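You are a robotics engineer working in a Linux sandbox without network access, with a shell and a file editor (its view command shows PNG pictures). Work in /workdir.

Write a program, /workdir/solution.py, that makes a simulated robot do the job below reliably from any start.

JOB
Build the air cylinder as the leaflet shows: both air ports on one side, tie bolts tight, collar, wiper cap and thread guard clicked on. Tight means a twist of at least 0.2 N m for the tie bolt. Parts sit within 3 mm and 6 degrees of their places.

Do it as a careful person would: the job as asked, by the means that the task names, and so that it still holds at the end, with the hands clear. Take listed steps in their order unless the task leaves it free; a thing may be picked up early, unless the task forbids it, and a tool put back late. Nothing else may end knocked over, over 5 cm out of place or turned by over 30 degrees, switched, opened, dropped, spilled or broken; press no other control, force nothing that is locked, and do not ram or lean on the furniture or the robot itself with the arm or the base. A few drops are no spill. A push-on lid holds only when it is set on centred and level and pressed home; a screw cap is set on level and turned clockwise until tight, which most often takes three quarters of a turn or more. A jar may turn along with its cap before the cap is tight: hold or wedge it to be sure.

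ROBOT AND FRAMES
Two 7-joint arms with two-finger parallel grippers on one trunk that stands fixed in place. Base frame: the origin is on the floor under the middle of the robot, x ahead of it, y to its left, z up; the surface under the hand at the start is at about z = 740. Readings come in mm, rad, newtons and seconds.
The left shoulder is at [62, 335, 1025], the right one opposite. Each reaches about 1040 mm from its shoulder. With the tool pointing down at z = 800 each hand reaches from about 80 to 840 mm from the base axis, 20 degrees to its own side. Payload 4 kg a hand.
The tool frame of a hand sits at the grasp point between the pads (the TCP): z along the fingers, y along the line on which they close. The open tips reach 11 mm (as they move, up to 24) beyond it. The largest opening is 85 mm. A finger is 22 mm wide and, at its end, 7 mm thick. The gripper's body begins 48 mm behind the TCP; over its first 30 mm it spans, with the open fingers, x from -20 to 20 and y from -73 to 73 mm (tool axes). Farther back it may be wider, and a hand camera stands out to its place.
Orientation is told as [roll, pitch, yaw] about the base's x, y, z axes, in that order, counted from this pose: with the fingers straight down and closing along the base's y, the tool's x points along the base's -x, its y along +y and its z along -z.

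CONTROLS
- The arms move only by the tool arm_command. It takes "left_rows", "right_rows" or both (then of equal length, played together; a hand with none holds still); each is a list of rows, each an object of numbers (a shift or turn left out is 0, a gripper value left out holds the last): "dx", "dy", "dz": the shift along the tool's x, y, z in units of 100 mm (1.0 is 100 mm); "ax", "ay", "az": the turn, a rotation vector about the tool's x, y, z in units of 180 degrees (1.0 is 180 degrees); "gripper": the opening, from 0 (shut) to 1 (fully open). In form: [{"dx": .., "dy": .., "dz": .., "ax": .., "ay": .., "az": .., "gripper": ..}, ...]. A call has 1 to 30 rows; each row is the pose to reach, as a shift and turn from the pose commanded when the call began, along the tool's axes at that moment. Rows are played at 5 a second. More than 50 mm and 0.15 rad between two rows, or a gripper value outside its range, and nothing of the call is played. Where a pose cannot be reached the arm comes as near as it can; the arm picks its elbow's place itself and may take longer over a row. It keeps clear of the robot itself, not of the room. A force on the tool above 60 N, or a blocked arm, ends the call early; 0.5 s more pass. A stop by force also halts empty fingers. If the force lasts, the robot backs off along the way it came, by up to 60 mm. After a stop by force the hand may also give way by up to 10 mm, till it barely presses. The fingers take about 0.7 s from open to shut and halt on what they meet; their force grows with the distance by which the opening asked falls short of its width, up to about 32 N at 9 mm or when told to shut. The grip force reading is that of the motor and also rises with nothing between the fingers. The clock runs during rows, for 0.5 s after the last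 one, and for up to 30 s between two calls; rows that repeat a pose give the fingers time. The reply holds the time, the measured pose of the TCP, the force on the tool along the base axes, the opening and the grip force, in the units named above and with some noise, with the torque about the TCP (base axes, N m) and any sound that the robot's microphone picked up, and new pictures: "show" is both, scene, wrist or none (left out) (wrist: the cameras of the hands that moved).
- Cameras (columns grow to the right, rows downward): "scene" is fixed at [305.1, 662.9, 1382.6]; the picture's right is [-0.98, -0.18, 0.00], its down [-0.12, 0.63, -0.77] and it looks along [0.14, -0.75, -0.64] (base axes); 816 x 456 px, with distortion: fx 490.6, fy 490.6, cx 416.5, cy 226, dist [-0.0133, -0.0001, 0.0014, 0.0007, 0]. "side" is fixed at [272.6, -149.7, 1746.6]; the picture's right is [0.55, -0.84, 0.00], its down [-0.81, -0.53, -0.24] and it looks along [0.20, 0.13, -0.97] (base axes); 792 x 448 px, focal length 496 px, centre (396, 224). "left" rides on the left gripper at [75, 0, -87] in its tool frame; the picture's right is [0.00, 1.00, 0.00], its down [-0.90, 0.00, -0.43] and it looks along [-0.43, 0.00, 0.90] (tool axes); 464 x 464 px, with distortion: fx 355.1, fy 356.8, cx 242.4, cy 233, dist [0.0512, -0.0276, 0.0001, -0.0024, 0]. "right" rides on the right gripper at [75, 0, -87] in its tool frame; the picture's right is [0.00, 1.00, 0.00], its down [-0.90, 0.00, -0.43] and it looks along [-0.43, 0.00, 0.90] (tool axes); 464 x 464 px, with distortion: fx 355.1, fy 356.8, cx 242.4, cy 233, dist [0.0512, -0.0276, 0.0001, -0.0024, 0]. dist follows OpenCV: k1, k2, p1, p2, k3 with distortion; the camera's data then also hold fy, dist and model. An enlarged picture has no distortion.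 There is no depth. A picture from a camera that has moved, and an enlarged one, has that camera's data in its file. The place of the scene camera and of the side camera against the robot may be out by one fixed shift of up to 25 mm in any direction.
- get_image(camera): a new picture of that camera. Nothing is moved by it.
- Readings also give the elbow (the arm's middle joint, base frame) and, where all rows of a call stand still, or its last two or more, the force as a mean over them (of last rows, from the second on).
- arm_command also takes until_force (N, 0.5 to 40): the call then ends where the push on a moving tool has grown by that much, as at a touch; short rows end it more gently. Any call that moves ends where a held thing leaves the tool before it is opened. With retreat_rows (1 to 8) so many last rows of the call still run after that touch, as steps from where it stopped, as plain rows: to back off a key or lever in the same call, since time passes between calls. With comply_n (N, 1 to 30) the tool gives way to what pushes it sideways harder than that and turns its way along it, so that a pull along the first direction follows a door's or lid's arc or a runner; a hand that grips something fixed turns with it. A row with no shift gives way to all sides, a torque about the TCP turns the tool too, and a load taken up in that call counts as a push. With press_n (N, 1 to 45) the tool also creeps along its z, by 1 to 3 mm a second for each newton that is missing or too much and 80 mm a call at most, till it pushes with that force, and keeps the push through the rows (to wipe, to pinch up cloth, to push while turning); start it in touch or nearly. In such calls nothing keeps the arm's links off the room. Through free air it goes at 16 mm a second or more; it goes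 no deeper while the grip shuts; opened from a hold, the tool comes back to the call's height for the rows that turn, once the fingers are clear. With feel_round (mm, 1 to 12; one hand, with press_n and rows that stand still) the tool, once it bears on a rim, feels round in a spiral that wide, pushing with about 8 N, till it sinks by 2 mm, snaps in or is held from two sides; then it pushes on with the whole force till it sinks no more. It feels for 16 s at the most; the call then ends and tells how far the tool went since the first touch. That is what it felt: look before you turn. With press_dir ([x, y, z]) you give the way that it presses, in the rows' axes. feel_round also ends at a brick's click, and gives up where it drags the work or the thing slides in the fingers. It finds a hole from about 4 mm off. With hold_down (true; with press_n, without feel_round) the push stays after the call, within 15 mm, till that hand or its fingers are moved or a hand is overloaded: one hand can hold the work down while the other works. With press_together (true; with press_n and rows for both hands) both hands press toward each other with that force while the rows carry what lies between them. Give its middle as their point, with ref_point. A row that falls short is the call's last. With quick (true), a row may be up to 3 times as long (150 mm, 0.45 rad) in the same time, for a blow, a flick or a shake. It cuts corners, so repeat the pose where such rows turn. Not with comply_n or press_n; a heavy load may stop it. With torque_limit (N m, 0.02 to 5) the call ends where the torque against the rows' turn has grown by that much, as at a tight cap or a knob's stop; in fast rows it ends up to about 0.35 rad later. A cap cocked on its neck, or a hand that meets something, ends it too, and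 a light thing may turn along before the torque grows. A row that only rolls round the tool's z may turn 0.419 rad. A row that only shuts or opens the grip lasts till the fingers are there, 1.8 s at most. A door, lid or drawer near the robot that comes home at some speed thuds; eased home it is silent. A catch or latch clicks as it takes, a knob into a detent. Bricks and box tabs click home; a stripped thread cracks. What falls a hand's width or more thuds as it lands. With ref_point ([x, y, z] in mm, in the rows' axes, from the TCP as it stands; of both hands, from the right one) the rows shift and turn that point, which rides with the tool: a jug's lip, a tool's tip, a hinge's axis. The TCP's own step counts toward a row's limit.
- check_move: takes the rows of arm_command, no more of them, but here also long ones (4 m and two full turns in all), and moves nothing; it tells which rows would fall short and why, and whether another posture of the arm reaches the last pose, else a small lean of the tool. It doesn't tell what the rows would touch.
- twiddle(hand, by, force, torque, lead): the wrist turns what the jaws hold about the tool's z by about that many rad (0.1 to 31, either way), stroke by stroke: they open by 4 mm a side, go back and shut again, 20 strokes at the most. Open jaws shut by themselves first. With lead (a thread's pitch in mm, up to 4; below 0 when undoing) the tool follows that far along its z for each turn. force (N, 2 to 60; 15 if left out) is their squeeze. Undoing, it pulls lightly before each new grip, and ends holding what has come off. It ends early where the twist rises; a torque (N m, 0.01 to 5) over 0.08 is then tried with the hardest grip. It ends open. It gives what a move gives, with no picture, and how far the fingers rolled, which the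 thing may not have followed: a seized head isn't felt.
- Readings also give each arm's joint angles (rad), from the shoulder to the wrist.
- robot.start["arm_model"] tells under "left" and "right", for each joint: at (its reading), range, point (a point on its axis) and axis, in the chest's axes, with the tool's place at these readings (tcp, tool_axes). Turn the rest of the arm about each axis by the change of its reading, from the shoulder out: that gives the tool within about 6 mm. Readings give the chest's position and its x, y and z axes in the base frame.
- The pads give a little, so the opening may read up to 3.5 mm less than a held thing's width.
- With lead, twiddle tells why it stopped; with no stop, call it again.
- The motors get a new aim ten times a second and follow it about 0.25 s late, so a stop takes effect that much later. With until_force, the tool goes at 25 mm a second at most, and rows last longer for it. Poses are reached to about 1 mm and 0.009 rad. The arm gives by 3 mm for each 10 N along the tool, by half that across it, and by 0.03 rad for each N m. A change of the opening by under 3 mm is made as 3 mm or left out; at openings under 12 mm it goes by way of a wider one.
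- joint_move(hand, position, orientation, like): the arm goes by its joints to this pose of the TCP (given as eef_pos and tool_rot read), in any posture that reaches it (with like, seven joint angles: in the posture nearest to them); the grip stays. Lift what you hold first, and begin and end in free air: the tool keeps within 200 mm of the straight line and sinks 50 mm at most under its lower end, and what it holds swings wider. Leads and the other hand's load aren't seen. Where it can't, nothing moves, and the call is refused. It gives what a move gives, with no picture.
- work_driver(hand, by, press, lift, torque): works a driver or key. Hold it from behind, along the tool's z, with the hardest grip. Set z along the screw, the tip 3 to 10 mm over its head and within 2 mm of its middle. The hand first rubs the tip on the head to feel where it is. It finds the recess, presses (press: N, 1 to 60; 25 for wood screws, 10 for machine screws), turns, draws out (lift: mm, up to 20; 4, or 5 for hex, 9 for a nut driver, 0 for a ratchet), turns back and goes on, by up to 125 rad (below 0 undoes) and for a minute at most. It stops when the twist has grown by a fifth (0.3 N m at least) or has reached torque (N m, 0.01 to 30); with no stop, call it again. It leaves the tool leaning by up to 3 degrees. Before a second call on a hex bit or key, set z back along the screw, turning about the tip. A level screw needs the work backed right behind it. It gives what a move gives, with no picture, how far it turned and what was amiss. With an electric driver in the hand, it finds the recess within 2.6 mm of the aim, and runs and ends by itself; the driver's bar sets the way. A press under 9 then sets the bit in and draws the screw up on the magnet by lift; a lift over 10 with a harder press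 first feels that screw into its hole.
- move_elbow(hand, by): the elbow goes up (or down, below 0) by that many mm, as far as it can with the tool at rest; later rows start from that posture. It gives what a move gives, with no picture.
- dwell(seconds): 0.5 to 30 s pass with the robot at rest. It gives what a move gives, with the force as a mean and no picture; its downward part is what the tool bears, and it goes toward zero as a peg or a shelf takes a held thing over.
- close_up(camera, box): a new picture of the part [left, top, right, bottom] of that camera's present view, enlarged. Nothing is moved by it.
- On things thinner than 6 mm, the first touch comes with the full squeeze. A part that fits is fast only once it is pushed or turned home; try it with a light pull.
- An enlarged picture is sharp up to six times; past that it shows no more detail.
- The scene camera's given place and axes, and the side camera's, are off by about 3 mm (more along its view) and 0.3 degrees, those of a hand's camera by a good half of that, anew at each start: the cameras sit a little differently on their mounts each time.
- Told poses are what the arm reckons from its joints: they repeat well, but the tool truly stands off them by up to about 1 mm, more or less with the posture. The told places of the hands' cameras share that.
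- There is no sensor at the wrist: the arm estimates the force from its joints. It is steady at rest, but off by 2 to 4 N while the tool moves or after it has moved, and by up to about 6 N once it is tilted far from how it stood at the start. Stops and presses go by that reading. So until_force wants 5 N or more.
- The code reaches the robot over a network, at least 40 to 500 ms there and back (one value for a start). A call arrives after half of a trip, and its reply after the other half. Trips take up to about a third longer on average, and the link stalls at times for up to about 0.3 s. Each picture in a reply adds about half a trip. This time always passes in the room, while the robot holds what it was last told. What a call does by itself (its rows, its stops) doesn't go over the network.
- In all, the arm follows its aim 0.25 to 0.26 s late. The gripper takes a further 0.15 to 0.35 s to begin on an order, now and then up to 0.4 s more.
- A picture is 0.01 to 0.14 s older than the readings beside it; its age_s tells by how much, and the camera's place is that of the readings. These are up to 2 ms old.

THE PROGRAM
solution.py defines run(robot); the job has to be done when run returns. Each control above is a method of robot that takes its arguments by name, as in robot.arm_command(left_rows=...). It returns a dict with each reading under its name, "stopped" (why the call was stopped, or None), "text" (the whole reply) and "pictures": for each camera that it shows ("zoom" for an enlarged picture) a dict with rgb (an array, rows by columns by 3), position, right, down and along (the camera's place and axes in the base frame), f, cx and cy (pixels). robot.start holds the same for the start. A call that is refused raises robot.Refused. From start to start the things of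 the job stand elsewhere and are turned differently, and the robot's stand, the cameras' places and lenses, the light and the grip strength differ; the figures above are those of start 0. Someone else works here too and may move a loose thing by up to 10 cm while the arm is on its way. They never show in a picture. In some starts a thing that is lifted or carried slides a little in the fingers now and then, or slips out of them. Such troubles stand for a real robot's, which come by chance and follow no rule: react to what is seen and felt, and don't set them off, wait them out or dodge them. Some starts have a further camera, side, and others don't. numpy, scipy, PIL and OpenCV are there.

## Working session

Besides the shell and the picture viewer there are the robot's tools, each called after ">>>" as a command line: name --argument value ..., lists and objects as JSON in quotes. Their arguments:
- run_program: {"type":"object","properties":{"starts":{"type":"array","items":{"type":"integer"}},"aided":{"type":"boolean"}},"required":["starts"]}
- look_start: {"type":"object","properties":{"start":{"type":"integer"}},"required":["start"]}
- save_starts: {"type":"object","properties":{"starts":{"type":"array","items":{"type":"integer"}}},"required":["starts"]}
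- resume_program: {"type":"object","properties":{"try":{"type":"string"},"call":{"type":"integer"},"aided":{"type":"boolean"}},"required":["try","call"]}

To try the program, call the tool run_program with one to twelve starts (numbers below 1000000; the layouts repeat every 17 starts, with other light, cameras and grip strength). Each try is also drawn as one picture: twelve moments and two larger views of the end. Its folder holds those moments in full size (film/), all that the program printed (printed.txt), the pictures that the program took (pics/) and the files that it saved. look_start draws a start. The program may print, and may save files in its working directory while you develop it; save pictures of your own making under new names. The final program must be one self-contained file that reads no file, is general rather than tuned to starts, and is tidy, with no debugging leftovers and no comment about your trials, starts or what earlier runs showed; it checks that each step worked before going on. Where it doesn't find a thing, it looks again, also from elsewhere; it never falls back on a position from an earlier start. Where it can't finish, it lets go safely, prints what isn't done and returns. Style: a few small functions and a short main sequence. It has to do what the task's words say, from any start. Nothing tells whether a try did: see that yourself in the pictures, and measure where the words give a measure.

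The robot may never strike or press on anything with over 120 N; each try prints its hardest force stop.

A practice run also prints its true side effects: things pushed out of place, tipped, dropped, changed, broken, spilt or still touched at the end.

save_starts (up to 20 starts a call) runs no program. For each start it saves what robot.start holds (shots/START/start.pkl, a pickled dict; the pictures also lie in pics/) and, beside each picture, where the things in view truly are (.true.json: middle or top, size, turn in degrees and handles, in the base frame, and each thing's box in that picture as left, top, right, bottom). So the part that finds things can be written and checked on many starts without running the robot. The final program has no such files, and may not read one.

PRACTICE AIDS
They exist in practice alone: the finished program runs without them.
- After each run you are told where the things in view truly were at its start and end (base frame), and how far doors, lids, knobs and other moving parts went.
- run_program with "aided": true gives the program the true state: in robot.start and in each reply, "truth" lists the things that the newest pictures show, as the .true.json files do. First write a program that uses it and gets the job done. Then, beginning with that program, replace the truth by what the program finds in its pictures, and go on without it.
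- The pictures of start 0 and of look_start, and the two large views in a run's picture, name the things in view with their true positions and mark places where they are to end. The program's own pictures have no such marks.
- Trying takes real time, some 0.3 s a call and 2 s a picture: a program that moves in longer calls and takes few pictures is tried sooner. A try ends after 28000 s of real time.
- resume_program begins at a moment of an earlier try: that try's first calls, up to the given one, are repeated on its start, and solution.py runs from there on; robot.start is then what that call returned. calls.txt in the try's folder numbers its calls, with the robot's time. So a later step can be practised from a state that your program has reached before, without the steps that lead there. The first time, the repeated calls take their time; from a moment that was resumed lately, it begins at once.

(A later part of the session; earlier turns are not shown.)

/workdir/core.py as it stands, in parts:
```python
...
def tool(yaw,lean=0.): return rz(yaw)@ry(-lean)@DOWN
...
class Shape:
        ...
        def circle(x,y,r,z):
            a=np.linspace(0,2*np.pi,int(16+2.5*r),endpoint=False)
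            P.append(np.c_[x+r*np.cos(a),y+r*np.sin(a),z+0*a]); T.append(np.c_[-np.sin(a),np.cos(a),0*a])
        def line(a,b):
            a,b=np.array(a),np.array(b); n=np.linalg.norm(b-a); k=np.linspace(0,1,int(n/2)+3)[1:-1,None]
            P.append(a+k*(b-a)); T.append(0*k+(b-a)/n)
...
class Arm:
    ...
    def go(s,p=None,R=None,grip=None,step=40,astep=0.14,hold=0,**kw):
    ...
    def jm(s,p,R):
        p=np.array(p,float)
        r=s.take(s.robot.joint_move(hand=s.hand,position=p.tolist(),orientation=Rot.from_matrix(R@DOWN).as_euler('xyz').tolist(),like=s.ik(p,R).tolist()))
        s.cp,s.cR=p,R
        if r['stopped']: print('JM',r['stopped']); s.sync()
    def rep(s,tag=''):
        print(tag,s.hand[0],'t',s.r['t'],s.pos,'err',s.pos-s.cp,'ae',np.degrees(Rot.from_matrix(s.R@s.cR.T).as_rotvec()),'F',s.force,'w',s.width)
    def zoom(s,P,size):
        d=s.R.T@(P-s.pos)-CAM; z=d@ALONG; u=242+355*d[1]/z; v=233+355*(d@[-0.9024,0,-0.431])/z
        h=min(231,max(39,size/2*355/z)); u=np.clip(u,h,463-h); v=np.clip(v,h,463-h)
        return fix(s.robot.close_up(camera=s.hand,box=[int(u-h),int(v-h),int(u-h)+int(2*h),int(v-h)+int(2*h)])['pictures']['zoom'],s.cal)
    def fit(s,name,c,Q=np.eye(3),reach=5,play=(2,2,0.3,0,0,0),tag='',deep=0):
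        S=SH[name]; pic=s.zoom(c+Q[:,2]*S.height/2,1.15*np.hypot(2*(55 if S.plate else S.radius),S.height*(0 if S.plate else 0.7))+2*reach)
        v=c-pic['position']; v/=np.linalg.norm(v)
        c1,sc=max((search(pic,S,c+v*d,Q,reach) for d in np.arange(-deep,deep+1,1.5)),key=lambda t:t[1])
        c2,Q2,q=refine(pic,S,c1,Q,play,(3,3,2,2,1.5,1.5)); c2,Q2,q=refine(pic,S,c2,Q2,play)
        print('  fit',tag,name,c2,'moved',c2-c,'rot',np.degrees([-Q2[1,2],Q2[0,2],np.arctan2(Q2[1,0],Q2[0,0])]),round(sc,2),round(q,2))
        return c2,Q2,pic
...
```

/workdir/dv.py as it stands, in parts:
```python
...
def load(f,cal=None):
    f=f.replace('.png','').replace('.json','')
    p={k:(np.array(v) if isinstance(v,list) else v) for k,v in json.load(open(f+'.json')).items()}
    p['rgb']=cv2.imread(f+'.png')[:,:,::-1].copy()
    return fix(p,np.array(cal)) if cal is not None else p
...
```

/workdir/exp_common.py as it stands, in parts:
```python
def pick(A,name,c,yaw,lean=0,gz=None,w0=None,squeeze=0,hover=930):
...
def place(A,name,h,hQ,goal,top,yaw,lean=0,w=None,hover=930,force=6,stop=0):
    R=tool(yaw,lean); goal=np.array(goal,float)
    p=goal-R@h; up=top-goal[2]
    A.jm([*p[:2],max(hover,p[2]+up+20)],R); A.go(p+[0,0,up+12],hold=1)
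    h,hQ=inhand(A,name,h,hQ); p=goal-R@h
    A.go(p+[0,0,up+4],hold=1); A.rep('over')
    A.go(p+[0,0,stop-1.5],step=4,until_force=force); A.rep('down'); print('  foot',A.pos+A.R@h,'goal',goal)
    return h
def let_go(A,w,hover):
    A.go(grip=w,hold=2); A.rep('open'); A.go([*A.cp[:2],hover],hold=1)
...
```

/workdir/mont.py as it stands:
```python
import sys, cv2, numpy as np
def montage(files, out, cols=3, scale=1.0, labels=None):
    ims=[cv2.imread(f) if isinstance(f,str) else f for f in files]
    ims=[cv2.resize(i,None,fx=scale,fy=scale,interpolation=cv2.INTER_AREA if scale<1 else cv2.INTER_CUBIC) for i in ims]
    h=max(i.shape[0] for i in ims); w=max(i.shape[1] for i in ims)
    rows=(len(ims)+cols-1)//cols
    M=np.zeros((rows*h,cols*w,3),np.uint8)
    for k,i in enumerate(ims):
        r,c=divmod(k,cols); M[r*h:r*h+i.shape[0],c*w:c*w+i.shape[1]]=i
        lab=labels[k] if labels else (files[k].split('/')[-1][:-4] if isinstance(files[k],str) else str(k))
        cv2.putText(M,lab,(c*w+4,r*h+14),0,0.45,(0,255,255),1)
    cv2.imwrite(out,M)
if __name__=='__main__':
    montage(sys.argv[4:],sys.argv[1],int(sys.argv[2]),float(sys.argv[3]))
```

```bash
cd /workdir
cat > exp4.py <<'E'
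def run(robot):
    L,Rr=Arm(robot,'left'),Arm(robot,'right')
    L.cal=np.array([0.902,1.327,1.745,-0.116,0.094,0]); Rr.cal=np.array([0.582,1.003,-4.846,-0.092,0.06,0]); B=np.array([447.65,128.95,740.])
    A=Rr
    h,hQ=pick(A,'bush',[652.5,-257,740],1.57,gz=16,hover=1050); h=place(A,'bush',h,hQ,B+[0,0,140],940,2.4,hover=1010); let_go(A,38,990); c,_,_=A.fit('bush',A.pos*[1,1,0]+[0,0,885],play=(2,2,2,.03,.03,0),deep=9)
    A.go(A.cp+[0,0,30])
    h,hQ=pick(A,'cap',[294,-240,740],2.6,gz=2,hover=1010); h=place(A,'cap',h,hQ,B+[0,0,150],940,2.4,hover=1010); A.zoom(B+[0,0,175],80)
    r=A.go(hold=9,press_n=25); A.rep('pressed'); print('  foot',A.pos+A.R@h); A.zoom(B+[0,0,175],80)
    let_go(A,46,990); c,_,_=A.fit('cap',B+[0,0,169],play=(2,2,2,.03,.03,0),deep=9); A.go(A.cp+[0,0,30])
    h,hQ=pick(A,'guard',[287,-80,740],2.6,gz=4,hover=1010); h=place(A,'guard',h,hQ,B+[0,0,175],940,2.4,hover=1010); A.zoom(B+[0,0,195],80)
    r=A.go(hold=9,press_n=25); A.rep('pressed'); print('  foot',A.pos+A.R@h)
    let_go(A,34,990); c,_,_=A.fit('guard',B+[0,0,182],play=(2,2,2,.03,.03,0),deep=6)
    A.jm([400,-200,1100],tool(2.4)); robot.close_up(camera='scene',box=[335,180,475,340])
E
cat core.py exp_common.py exp4.py > solution.py
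```

```text
(no output)
```

>>> resume_program --try "018_start0" --call 253

```text
start 0: the program ran to its end; ended at 538 s after 57 calls; force stops 0; side effects: none; picture: runs/024_start0/film.png
truly, at the start (base frame, mm): cylinder base middle [439.0, 129.0, 762.0], turned -89.0 degrees; barrel seal middle [565.0, -40.0, 755.0], turned -90.0 degrees; bumper ring middle [342.0, 76.0, 744.0], turned -72.0 degrees; piston rod middle [309.0, -172.0, 828.0], turned -171.0 degrees; piston seal middle [372.0, -254.0, 744.0], turned -135.0 degrees; guide ring middle [477.0, -140.0, 745.0], turned -15.0 degrees; magnet ring middle [317.0, 264.0, 744.0], turned 68.0 degrees; piston seal middle [393.0, -172.0, 744.0], turned 82.0 degrees; piston disc middle [365.0, -69.0, 744.0], turned -164.0 degrees; cylinder barrel middle [508.0, 306.0, 788.0], turned 102.0 degrees; stepped seal middle [560.0, 150.0, 745.0], turned 162.0 degrees; cylinder head middle [414.0, -362.0, 759.0], turned 96.0 degrees; guide bush middle [652.0, -257.0, 753.0], turned 63.0 degrees; tie bolt middle [566.0, -111.0, 826.0], turned -90.0 degrees; tie bolt middle [566.0, -167.0, 826.0], turned -90.0 degrees; tie bolt middle [566.0, -223.0, 826.0], turned -90.0 degrees
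truly, at the end (base frame, mm): cylinder base middle [439.0, 129.0, 762.0], turned -89.0 degrees; barrel seal middle [448.0, 129.0, 776.0], turned -90.0 degrees; bumper ring middle [355.0, 7.0, 744.0], turned -67.0 degrees; cylinder barrel middle [448.0, 130.0, 826.0], turned 102.0 degrees; cylinder head middle [441.0, 129.0, 890.0], turned -89.0 degrees; guide bush middle [448.0, 129.0, 905.0], turned 110.0 degrees; tie bolt middle [566.0, -111.0, 826.0], turned -90.0 degrees; tie bolt middle [566.0, -167.0, 826.0], turned -90.0 degrees; tie bolt middle [566.0, -223.0, 826.0], turned -90.0 degrees; tie bolt middle [566.0, -279.0, 826.0], turned -90.0 degrees; wiper cap middle [449.0, 129.0, 916.0], turned 87.0 degrees; green tube plug middle [350.0, 452.0, 747.0], turned 5.0 degrees; blue tube plug middle [395.0, 464.0, 747.0], turned 5.0 degrees; yellow tube plug middle [305.0, 488.0, 747.0], turned 5.0 degrees; red tube plug middle [440.0, 476.0, 747.0], turned 5.0 degrees
0.] 0.28 0.51
at r t 486.6 [ 293.2 -239.1  764.3] err [-0.38  0.23  0.28] ae [0.03 0.05 0.11] F [-0.7  1.1  2.9] w 48.8
gripped r t 488.2 [ 293.3 -239.1  764.4] err [-0.28  0.23  0.38] ae [0.03 0.05 0.11] F [-0.7  1.1  3. ] w 31.5
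  gf 31.6
lifted r t 491.6 [ 293.1 -239.8 1010.3] err [-0.48 -0.47  0.3 ] ae [0.08 0.02 0.11] F [-0.1  1.  -0.9] w 31.5
  fit hand cap [447.44 128.64 952.38] moved [-0.62 -0.15  0.65] rot [ -0.12  -0.17 -11.46] 0.2 0.3
over r t 497.9 [447.5 129.2 969.8] err [-0.53 -0.19  0.08] ae [-0.04 -0.04  0.11] F [ 0.2 -0.2  1.4] w 31.5
   > stopped in row 9 (right hand): the force on the tool changed by as much as was asked; the commanded pose now lies on the row's line, as far along as the tool got
down r t 500.2 [447.5 129.2 941.1] err [0. 0. 0.] ae [0. 0. 0.] F [ 0.3 -0.3  0.7] w 31.5
  foot [447.14 128.74 915.38] goal [447.65 128.95 890.  ]
   > heard: snap
pressed r t 503.0 [448.4 131.1 933.4] err [0. 0. 0.] ae [0. 0. 0.] F [-4.7 -0.9 24.1] w 31.9
  foot [448.2  130.85 907.68]
open r t 505.6 [448.  130.8 933.5] err [-0.4 -0.3  0.1] ae [ 0.08 -0.08 -0.  ] F [-0.5  1.7  0.5] w 46.0
  fit  cap [447.57 130.36 907.45] moved [-0.08  1.41 -1.55] rot [-0.21 -0.78  0.  ] 0.19 0.46
  fit pick guard [287.52 -79.79 739.07] moved [ 0.52  0.21 -0.93] rot [0. 0. 0.] 0.27 0.76
at r t 516.2 [287.2 -80.2 767.7] err [-0.32 -0.41 -0.16] ae [-0.22 -0.14  0.23] F [-0.2  0.8  0.5] w 34.8
gripped r t 517.6 [287.3 -80.1 767.7] err [-0.22 -0.31 -0.16] ae [-0.22 -0.14  0.23] F [-0.2  0.7  0.5] w 18.4
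  gf 31.6
lifted r t 521.0 [ 287.3  -80.4 1009.7] err [-0.22 -0.61 -0.3 ] ae [0.   0.   0.11] F [-0.5  0.2 -0.5] w 18.4
  fit hand guard [445.47 129.87 950.23] moved [-1.85  1.01 -1.94] rot [  1.56   1.18 -11.56] 0.21 0.2
over r t 526.6 [449.3 127.8 974.5] err [ 0.03  0.23 -0.08] ae [0.16 0.01 0.11] F [-1.9  1.3 -0.2] w 18.4
   > stopped in row 5 (right hand): the force on the tool changed by as much as was asked; the commanded pose now lies on the row's line, as far along as the tool got
down r t 528.3 [449.1 127.9 962.8] err [0. 0. 0.] ae [0. 0. 0.] F [-0.1  1.5  0.9] w 18.4
  foot [447.47 129.37 932.23] goal [447.65 128.95 915.  ]
   > heard: snap
pressed r t 531.0 [449.8 129.4 951. ] err [0. 0. 0.] ae [0. 0. 0.] F [-2.7 -1.7 25.1] w 18.8
  foot [448.43 131.16 920.43]
open r t 533.7 [449.2 128.9 951.2] err [-0.6 -0.5  0.2] ae [-0.04  0.04  0.  ] F [ 0.2  0.1 -0.4] w 33.6
  fit  guard [447.15 130.14 921.62] moved [-0.5   1.19 -0.38] rot [0.82 0.96 0.01] 0.25 0.35
```

```bash
cd /workdir; head -12 runs/024_start0/printed.txt | cut -c1-200; python mont.py m1.png 4 0.7 $(ls runs/024_start0/pics/*zoom.png | tail -13 | head -12)
```

```text
  fit pick bush [ 652.5  -256.63  738.71] moved [-0.    0.37 -1.29] rot [-0. -0. -0.] 0.35 0.61
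at r t 459.6 [ 652.3 -257.2  779.4] err [-0.2  -0.57  0.06] ae [0.   0.   0.06] F [-0.9  0.2  1.3] w 39.5
gripped r t 461.0 [ 652.2 -257.1  779.6] err [-0.3  -0.47  0.26] ae [0.   0.   0.06] F [-1.4  0.2  1.6] w 22.8
  gf 31.5
lifted r t 464.5 [ 652.1 -256.3 1050. ] err [-0.4   0.33  0.  ] ae [-0.   -0.11  0.06] F [-1.9  0.4 -0.7] w 22.8
  fit hand bush [446.97 128.37 952.44] moved [-0.31 -0.62  0.22] rot [-0.19  0.18 47.5 ] 0.24 0.52
over r t 469.7 [447.6 129.3 985.3] err [-0.51  0.27  0.64] ae [0.07 0.25 0.  ] F [-0.1 -0.1  0.5] w 22.8
   > stopped in row 16 (right hand): the force on the tool changed by as much as was asked; the commanded pose now lies on the row's line, as far along as the tool got
down r t 473.4 [448.  129.4 933.3] err [0. 0. 0.] ae [0. 0. 0.] F [-2.3  0.8  1.7] w 22.8
  foot [447.37 129.37 892.64] goal [447.65 128.95 880.  ]
open r t 475.2 [448.  129.4 933.2] err [ 0.   0.  -0.1] ae [0. 0. 0.] F [-1.9  1.1  1.3] w 38.0
  fit  bush [447.44 129.49 890.97] moved [-0.36  0.49  5.97] rot [-0.2  0.1 -0. ] 0.19 0.43
```

View /workdir/m1.png

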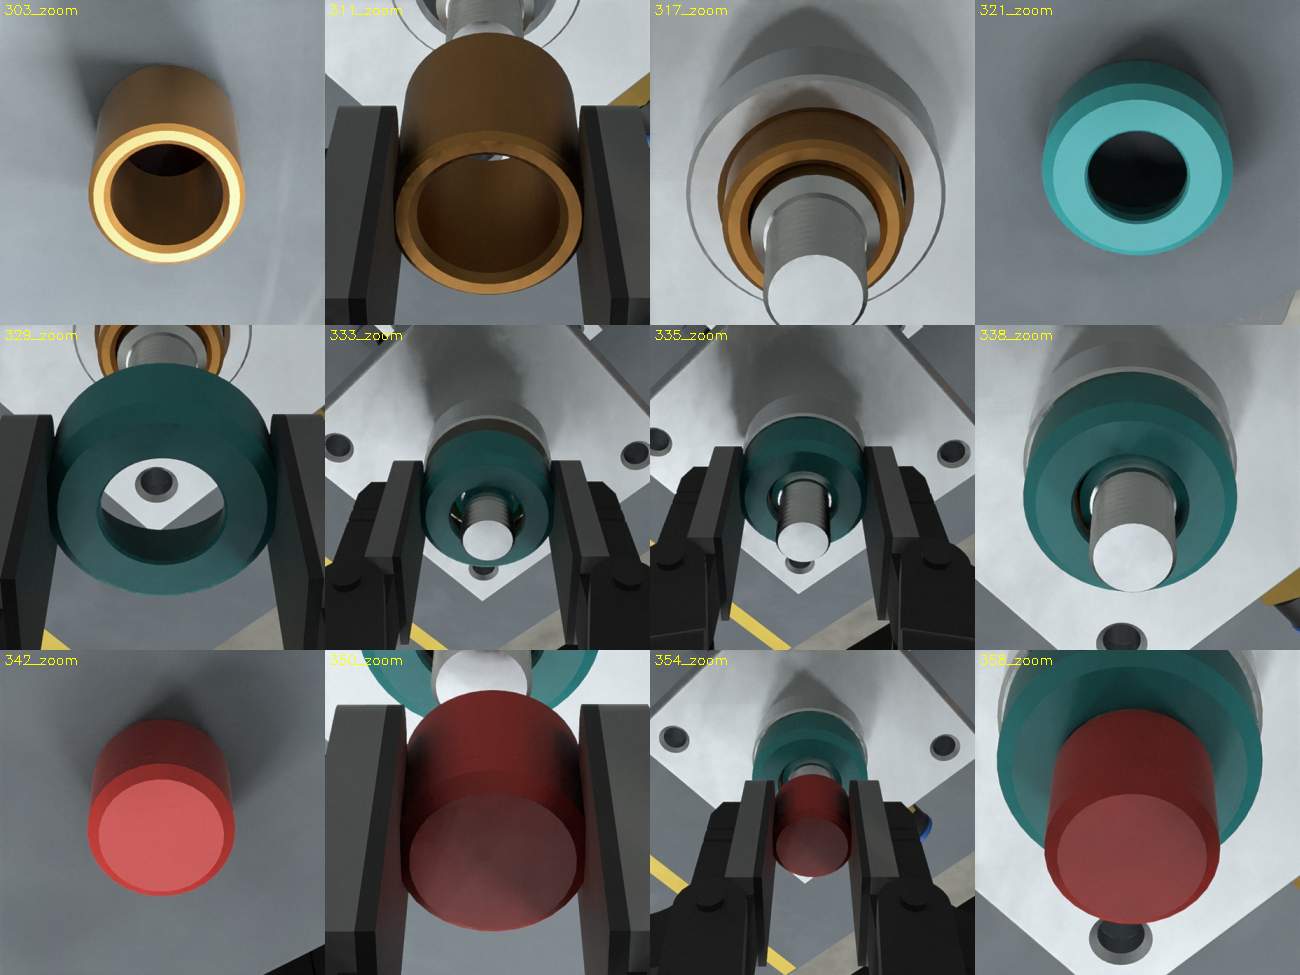

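```bash
cd /workdir
cat > lay.py <<'E'
import json,glob,numpy as np,cv2,pickle
def truth(s):
    T={}
    for f in glob.glob(f'shots/{s}/pics/*.true.json'):
        d=json.load(open(f)); d=d['things'] if isinstance(d,dict) and 'things' in d else d
        for t in d: T[(t['name'],tuple(np.round(t.get('middle',t.get('top')))))]=t
    return list(T.values())
if __name__=='__main__':
    print(open(glob.glob('shots/0/pics/*.true.json')[0]).read()[:600])
    for s in range(17):
        T=truth(s); g=lambda n:[t for t in T if t['name']==n]
        P=np.array(g('barrel seal')[0]['middle']) if g('barrel seal') else None
        print(s,'P',P,'base',[(t['middle'],t.get('turn')) for t in g('cylinder base')],'leaf',[(np.array(t['middle'])-P,t['size']) for t in g('air cylinder leaflet')] if P is not None else '', len(T))
E
python lay.py
```

```text
{"time_s": 0.0, "things": [{"name": "cylinder base", "centre": [439.0, 129.0, 762.0], "size": [120.0, 96.0, 45.0], "yaw": -89.0, "tilt": 0, "foot_top_z": [740.0, 785.0], "box": [297, 180, 367, 241]}, {"name": "barrel seal", "centre": [565.0, -40.0, 755.0], "size": [57.0, 57.0, 4.0], "yaw": -90.0, "tilt": 0, "foot_top_z": [753.0, 757.0], "box": [417, 191, 445, 218]}, {"name": "bumper ring", "centre": [342.0, 76.0, 744.0], "size": [40.0, 40.0, 8.0], "yaw": -72.0, "tilt": 0, "foot_top_z": [740.0, 748.0], "box": [314, 255, 334, 275]}, {"name": "piston rod", "centre": [309.0, -172.0, 828.0], "size"AttributeError: 'NoneType' object has no attribute 'rint'

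The above exception was the direct cause of the following exception:

Traceback (most recent call last):
  File "/workdir/lay.py", line 11, in <module>
    T=truth(s); g=lambda n:[t for t in T if t['name']==n]
  File "/workdir/lay.py", line 6, in truth
    for t in d: T[(t['name'],tuple(np.round(t.get('middle',t.get('top')))))]=t
                                   ~~~~~~~~^^^^^^^^^^^^^^^^^^^^^^^^^^^^^^
TypeError: loop of ufunc does not support argument 0 of type NoneType which has no callable rint method
```

```bash
cd /workdir && cat > lay.py <<'E'
import json,glob,numpy as np,cv2,pickle
def truth(s):
    T={}
    for f in glob.glob(f'shots/{s}/pics/*.true.json'):
        for t in json.load(open(f))['things']: T[(t['name'],tuple(t['centre']))]=t
    return list(T.values())
if __name__=='__main__':
    ims=[]
    for s in range(17):
        T=truth(s); g=lambda n:[t for t in T if t['name']==n]
        P=np.array(g('barrel seal')[0]['centre'])
        print(s,'P',P,'base',[(t['centre'],t['yaw'],t['foot_top_z'][0]) for t in g('cylinder base')],'leaf',[(np.array(t['centre'])-P,t['size'],t['yaw'],t['foot_top_z']) for t in g('air cylinder leaflet')], len(T))
        k=0.3; im=np.full((int(800*k),int(1100*k),3),255,np.uint8); uv=lambda x,y:(int((480-y)*k),int((1000-x)*k))
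        cv2.rectangle(im,uv(P[0]-315,P[1]+365),uv(P[0]+325,P[1]-440),(200,200,200),1); cv2.rectangle(im,uv(P[0]-25,P[1]+25),uv(P[0]+25,P[1]-345),(0,150,200),1)
        cv2.line(im,uv(P[0]+100,P[1]-110),uv(P[0]+100,P[1]+370),(0,0,0),1)
        for y in (330,-330): cv2.circle(im,uv(60,y),int(570*k),(0,200,0),1); cv2.circle(im,uv(60,y),int(720*k),(200,200,0),1)
        for t in T:
            if 'leaflet' in t['name'] or 'plug' in t['name'] or t['size'][0]>200: continue
            col=(0,0,255) if 'base' in t['name'] else (255,0,0) if 'head' in t['name'] else (255,0,255) if 'rod' in t['name'] or 'cylinder barrel' in t['name'] else (60,60,60)
            cv2.circle(im,uv(*t['centre'][:2]),int(max(t['size'][:2])/2*k),col,1)
        ims.append(im)
    from mont import montage
    montage(ims,'m1.png',4,1,[str(i) for i in range(17)])
E
python lay.py
```

```text
0 P [565. -40. 755.] base [([439.0, 129.0, 762.0], -89.0, 740.0)] leaf [] 16
1 P [565. -40. 755.] base [([443.0, 56.0, 762.0], -93.0, 740.0)] leaf [] 16
2 P [665. -40. 755.] base [([531.0, 83.0, 762.0], -109.0, 740.0)] leaf [] 16
3 P [ 665. -140.  755.] base [([509.0, 16.0, 762.0], -95.0, 740.0)] leaf [] 16
4 P [565. -40. 755.] base [([511.0, 95.0, 762.0], -87.0, 740.0)] leaf [] 16
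5 P [715. -90. 755.] base [([597.0, 66.0, 762.0], -64.0, 740.0)] leaf [] 16
6 P [715. -40. 755.] base [([616.0, -235.0, 762.0], -60.0, 740.0)] leaf [] 16
7 P [ 715. -140.  755.] base [([623.0, -25.0, 762.0], 171.0, 740.0)] leaf [] 16
8 P [ 565. -140.  755.] base [([400.0, -32.0, 762.0], -85.0, 740.0)] leaf [] 16
9 P [565. -40. 755.] base [([462.0, 77.0, 762.0], -91.0, 740.0)] leaf [] 16
10 P [715. -90. 755.] base [([718.0, 28.0, 762.0], 88.0, 740.0)] leaf [] 16
11 P [565. -40. 755.] base [([462.0, 72.0, 762.0], -92.0, 740.0)] leaf [] 16
12 P [715. -90. 755.] base [([502.0, -117.0, 762.0], 148.0, 740.0)] leaf [] 16
13 P [665. -40. 755.] base [([529.0, 18.0, 762.0], -76.0, 740.0)] leaf [] 16
14 P [565. -40. 755.] base [([439.0, 55.0, 762.0], -91.0, 740.0)] leaf [] 16
15 P [715. -90. 755.] base [([551.0, 29.0, 762.0], -90.0, 740.0)] leaf [] 16
16 P [665. -90. 755.] base [([557.0, -6.0, 762.0], 179.0, 740.0)] leaf [] 16
```

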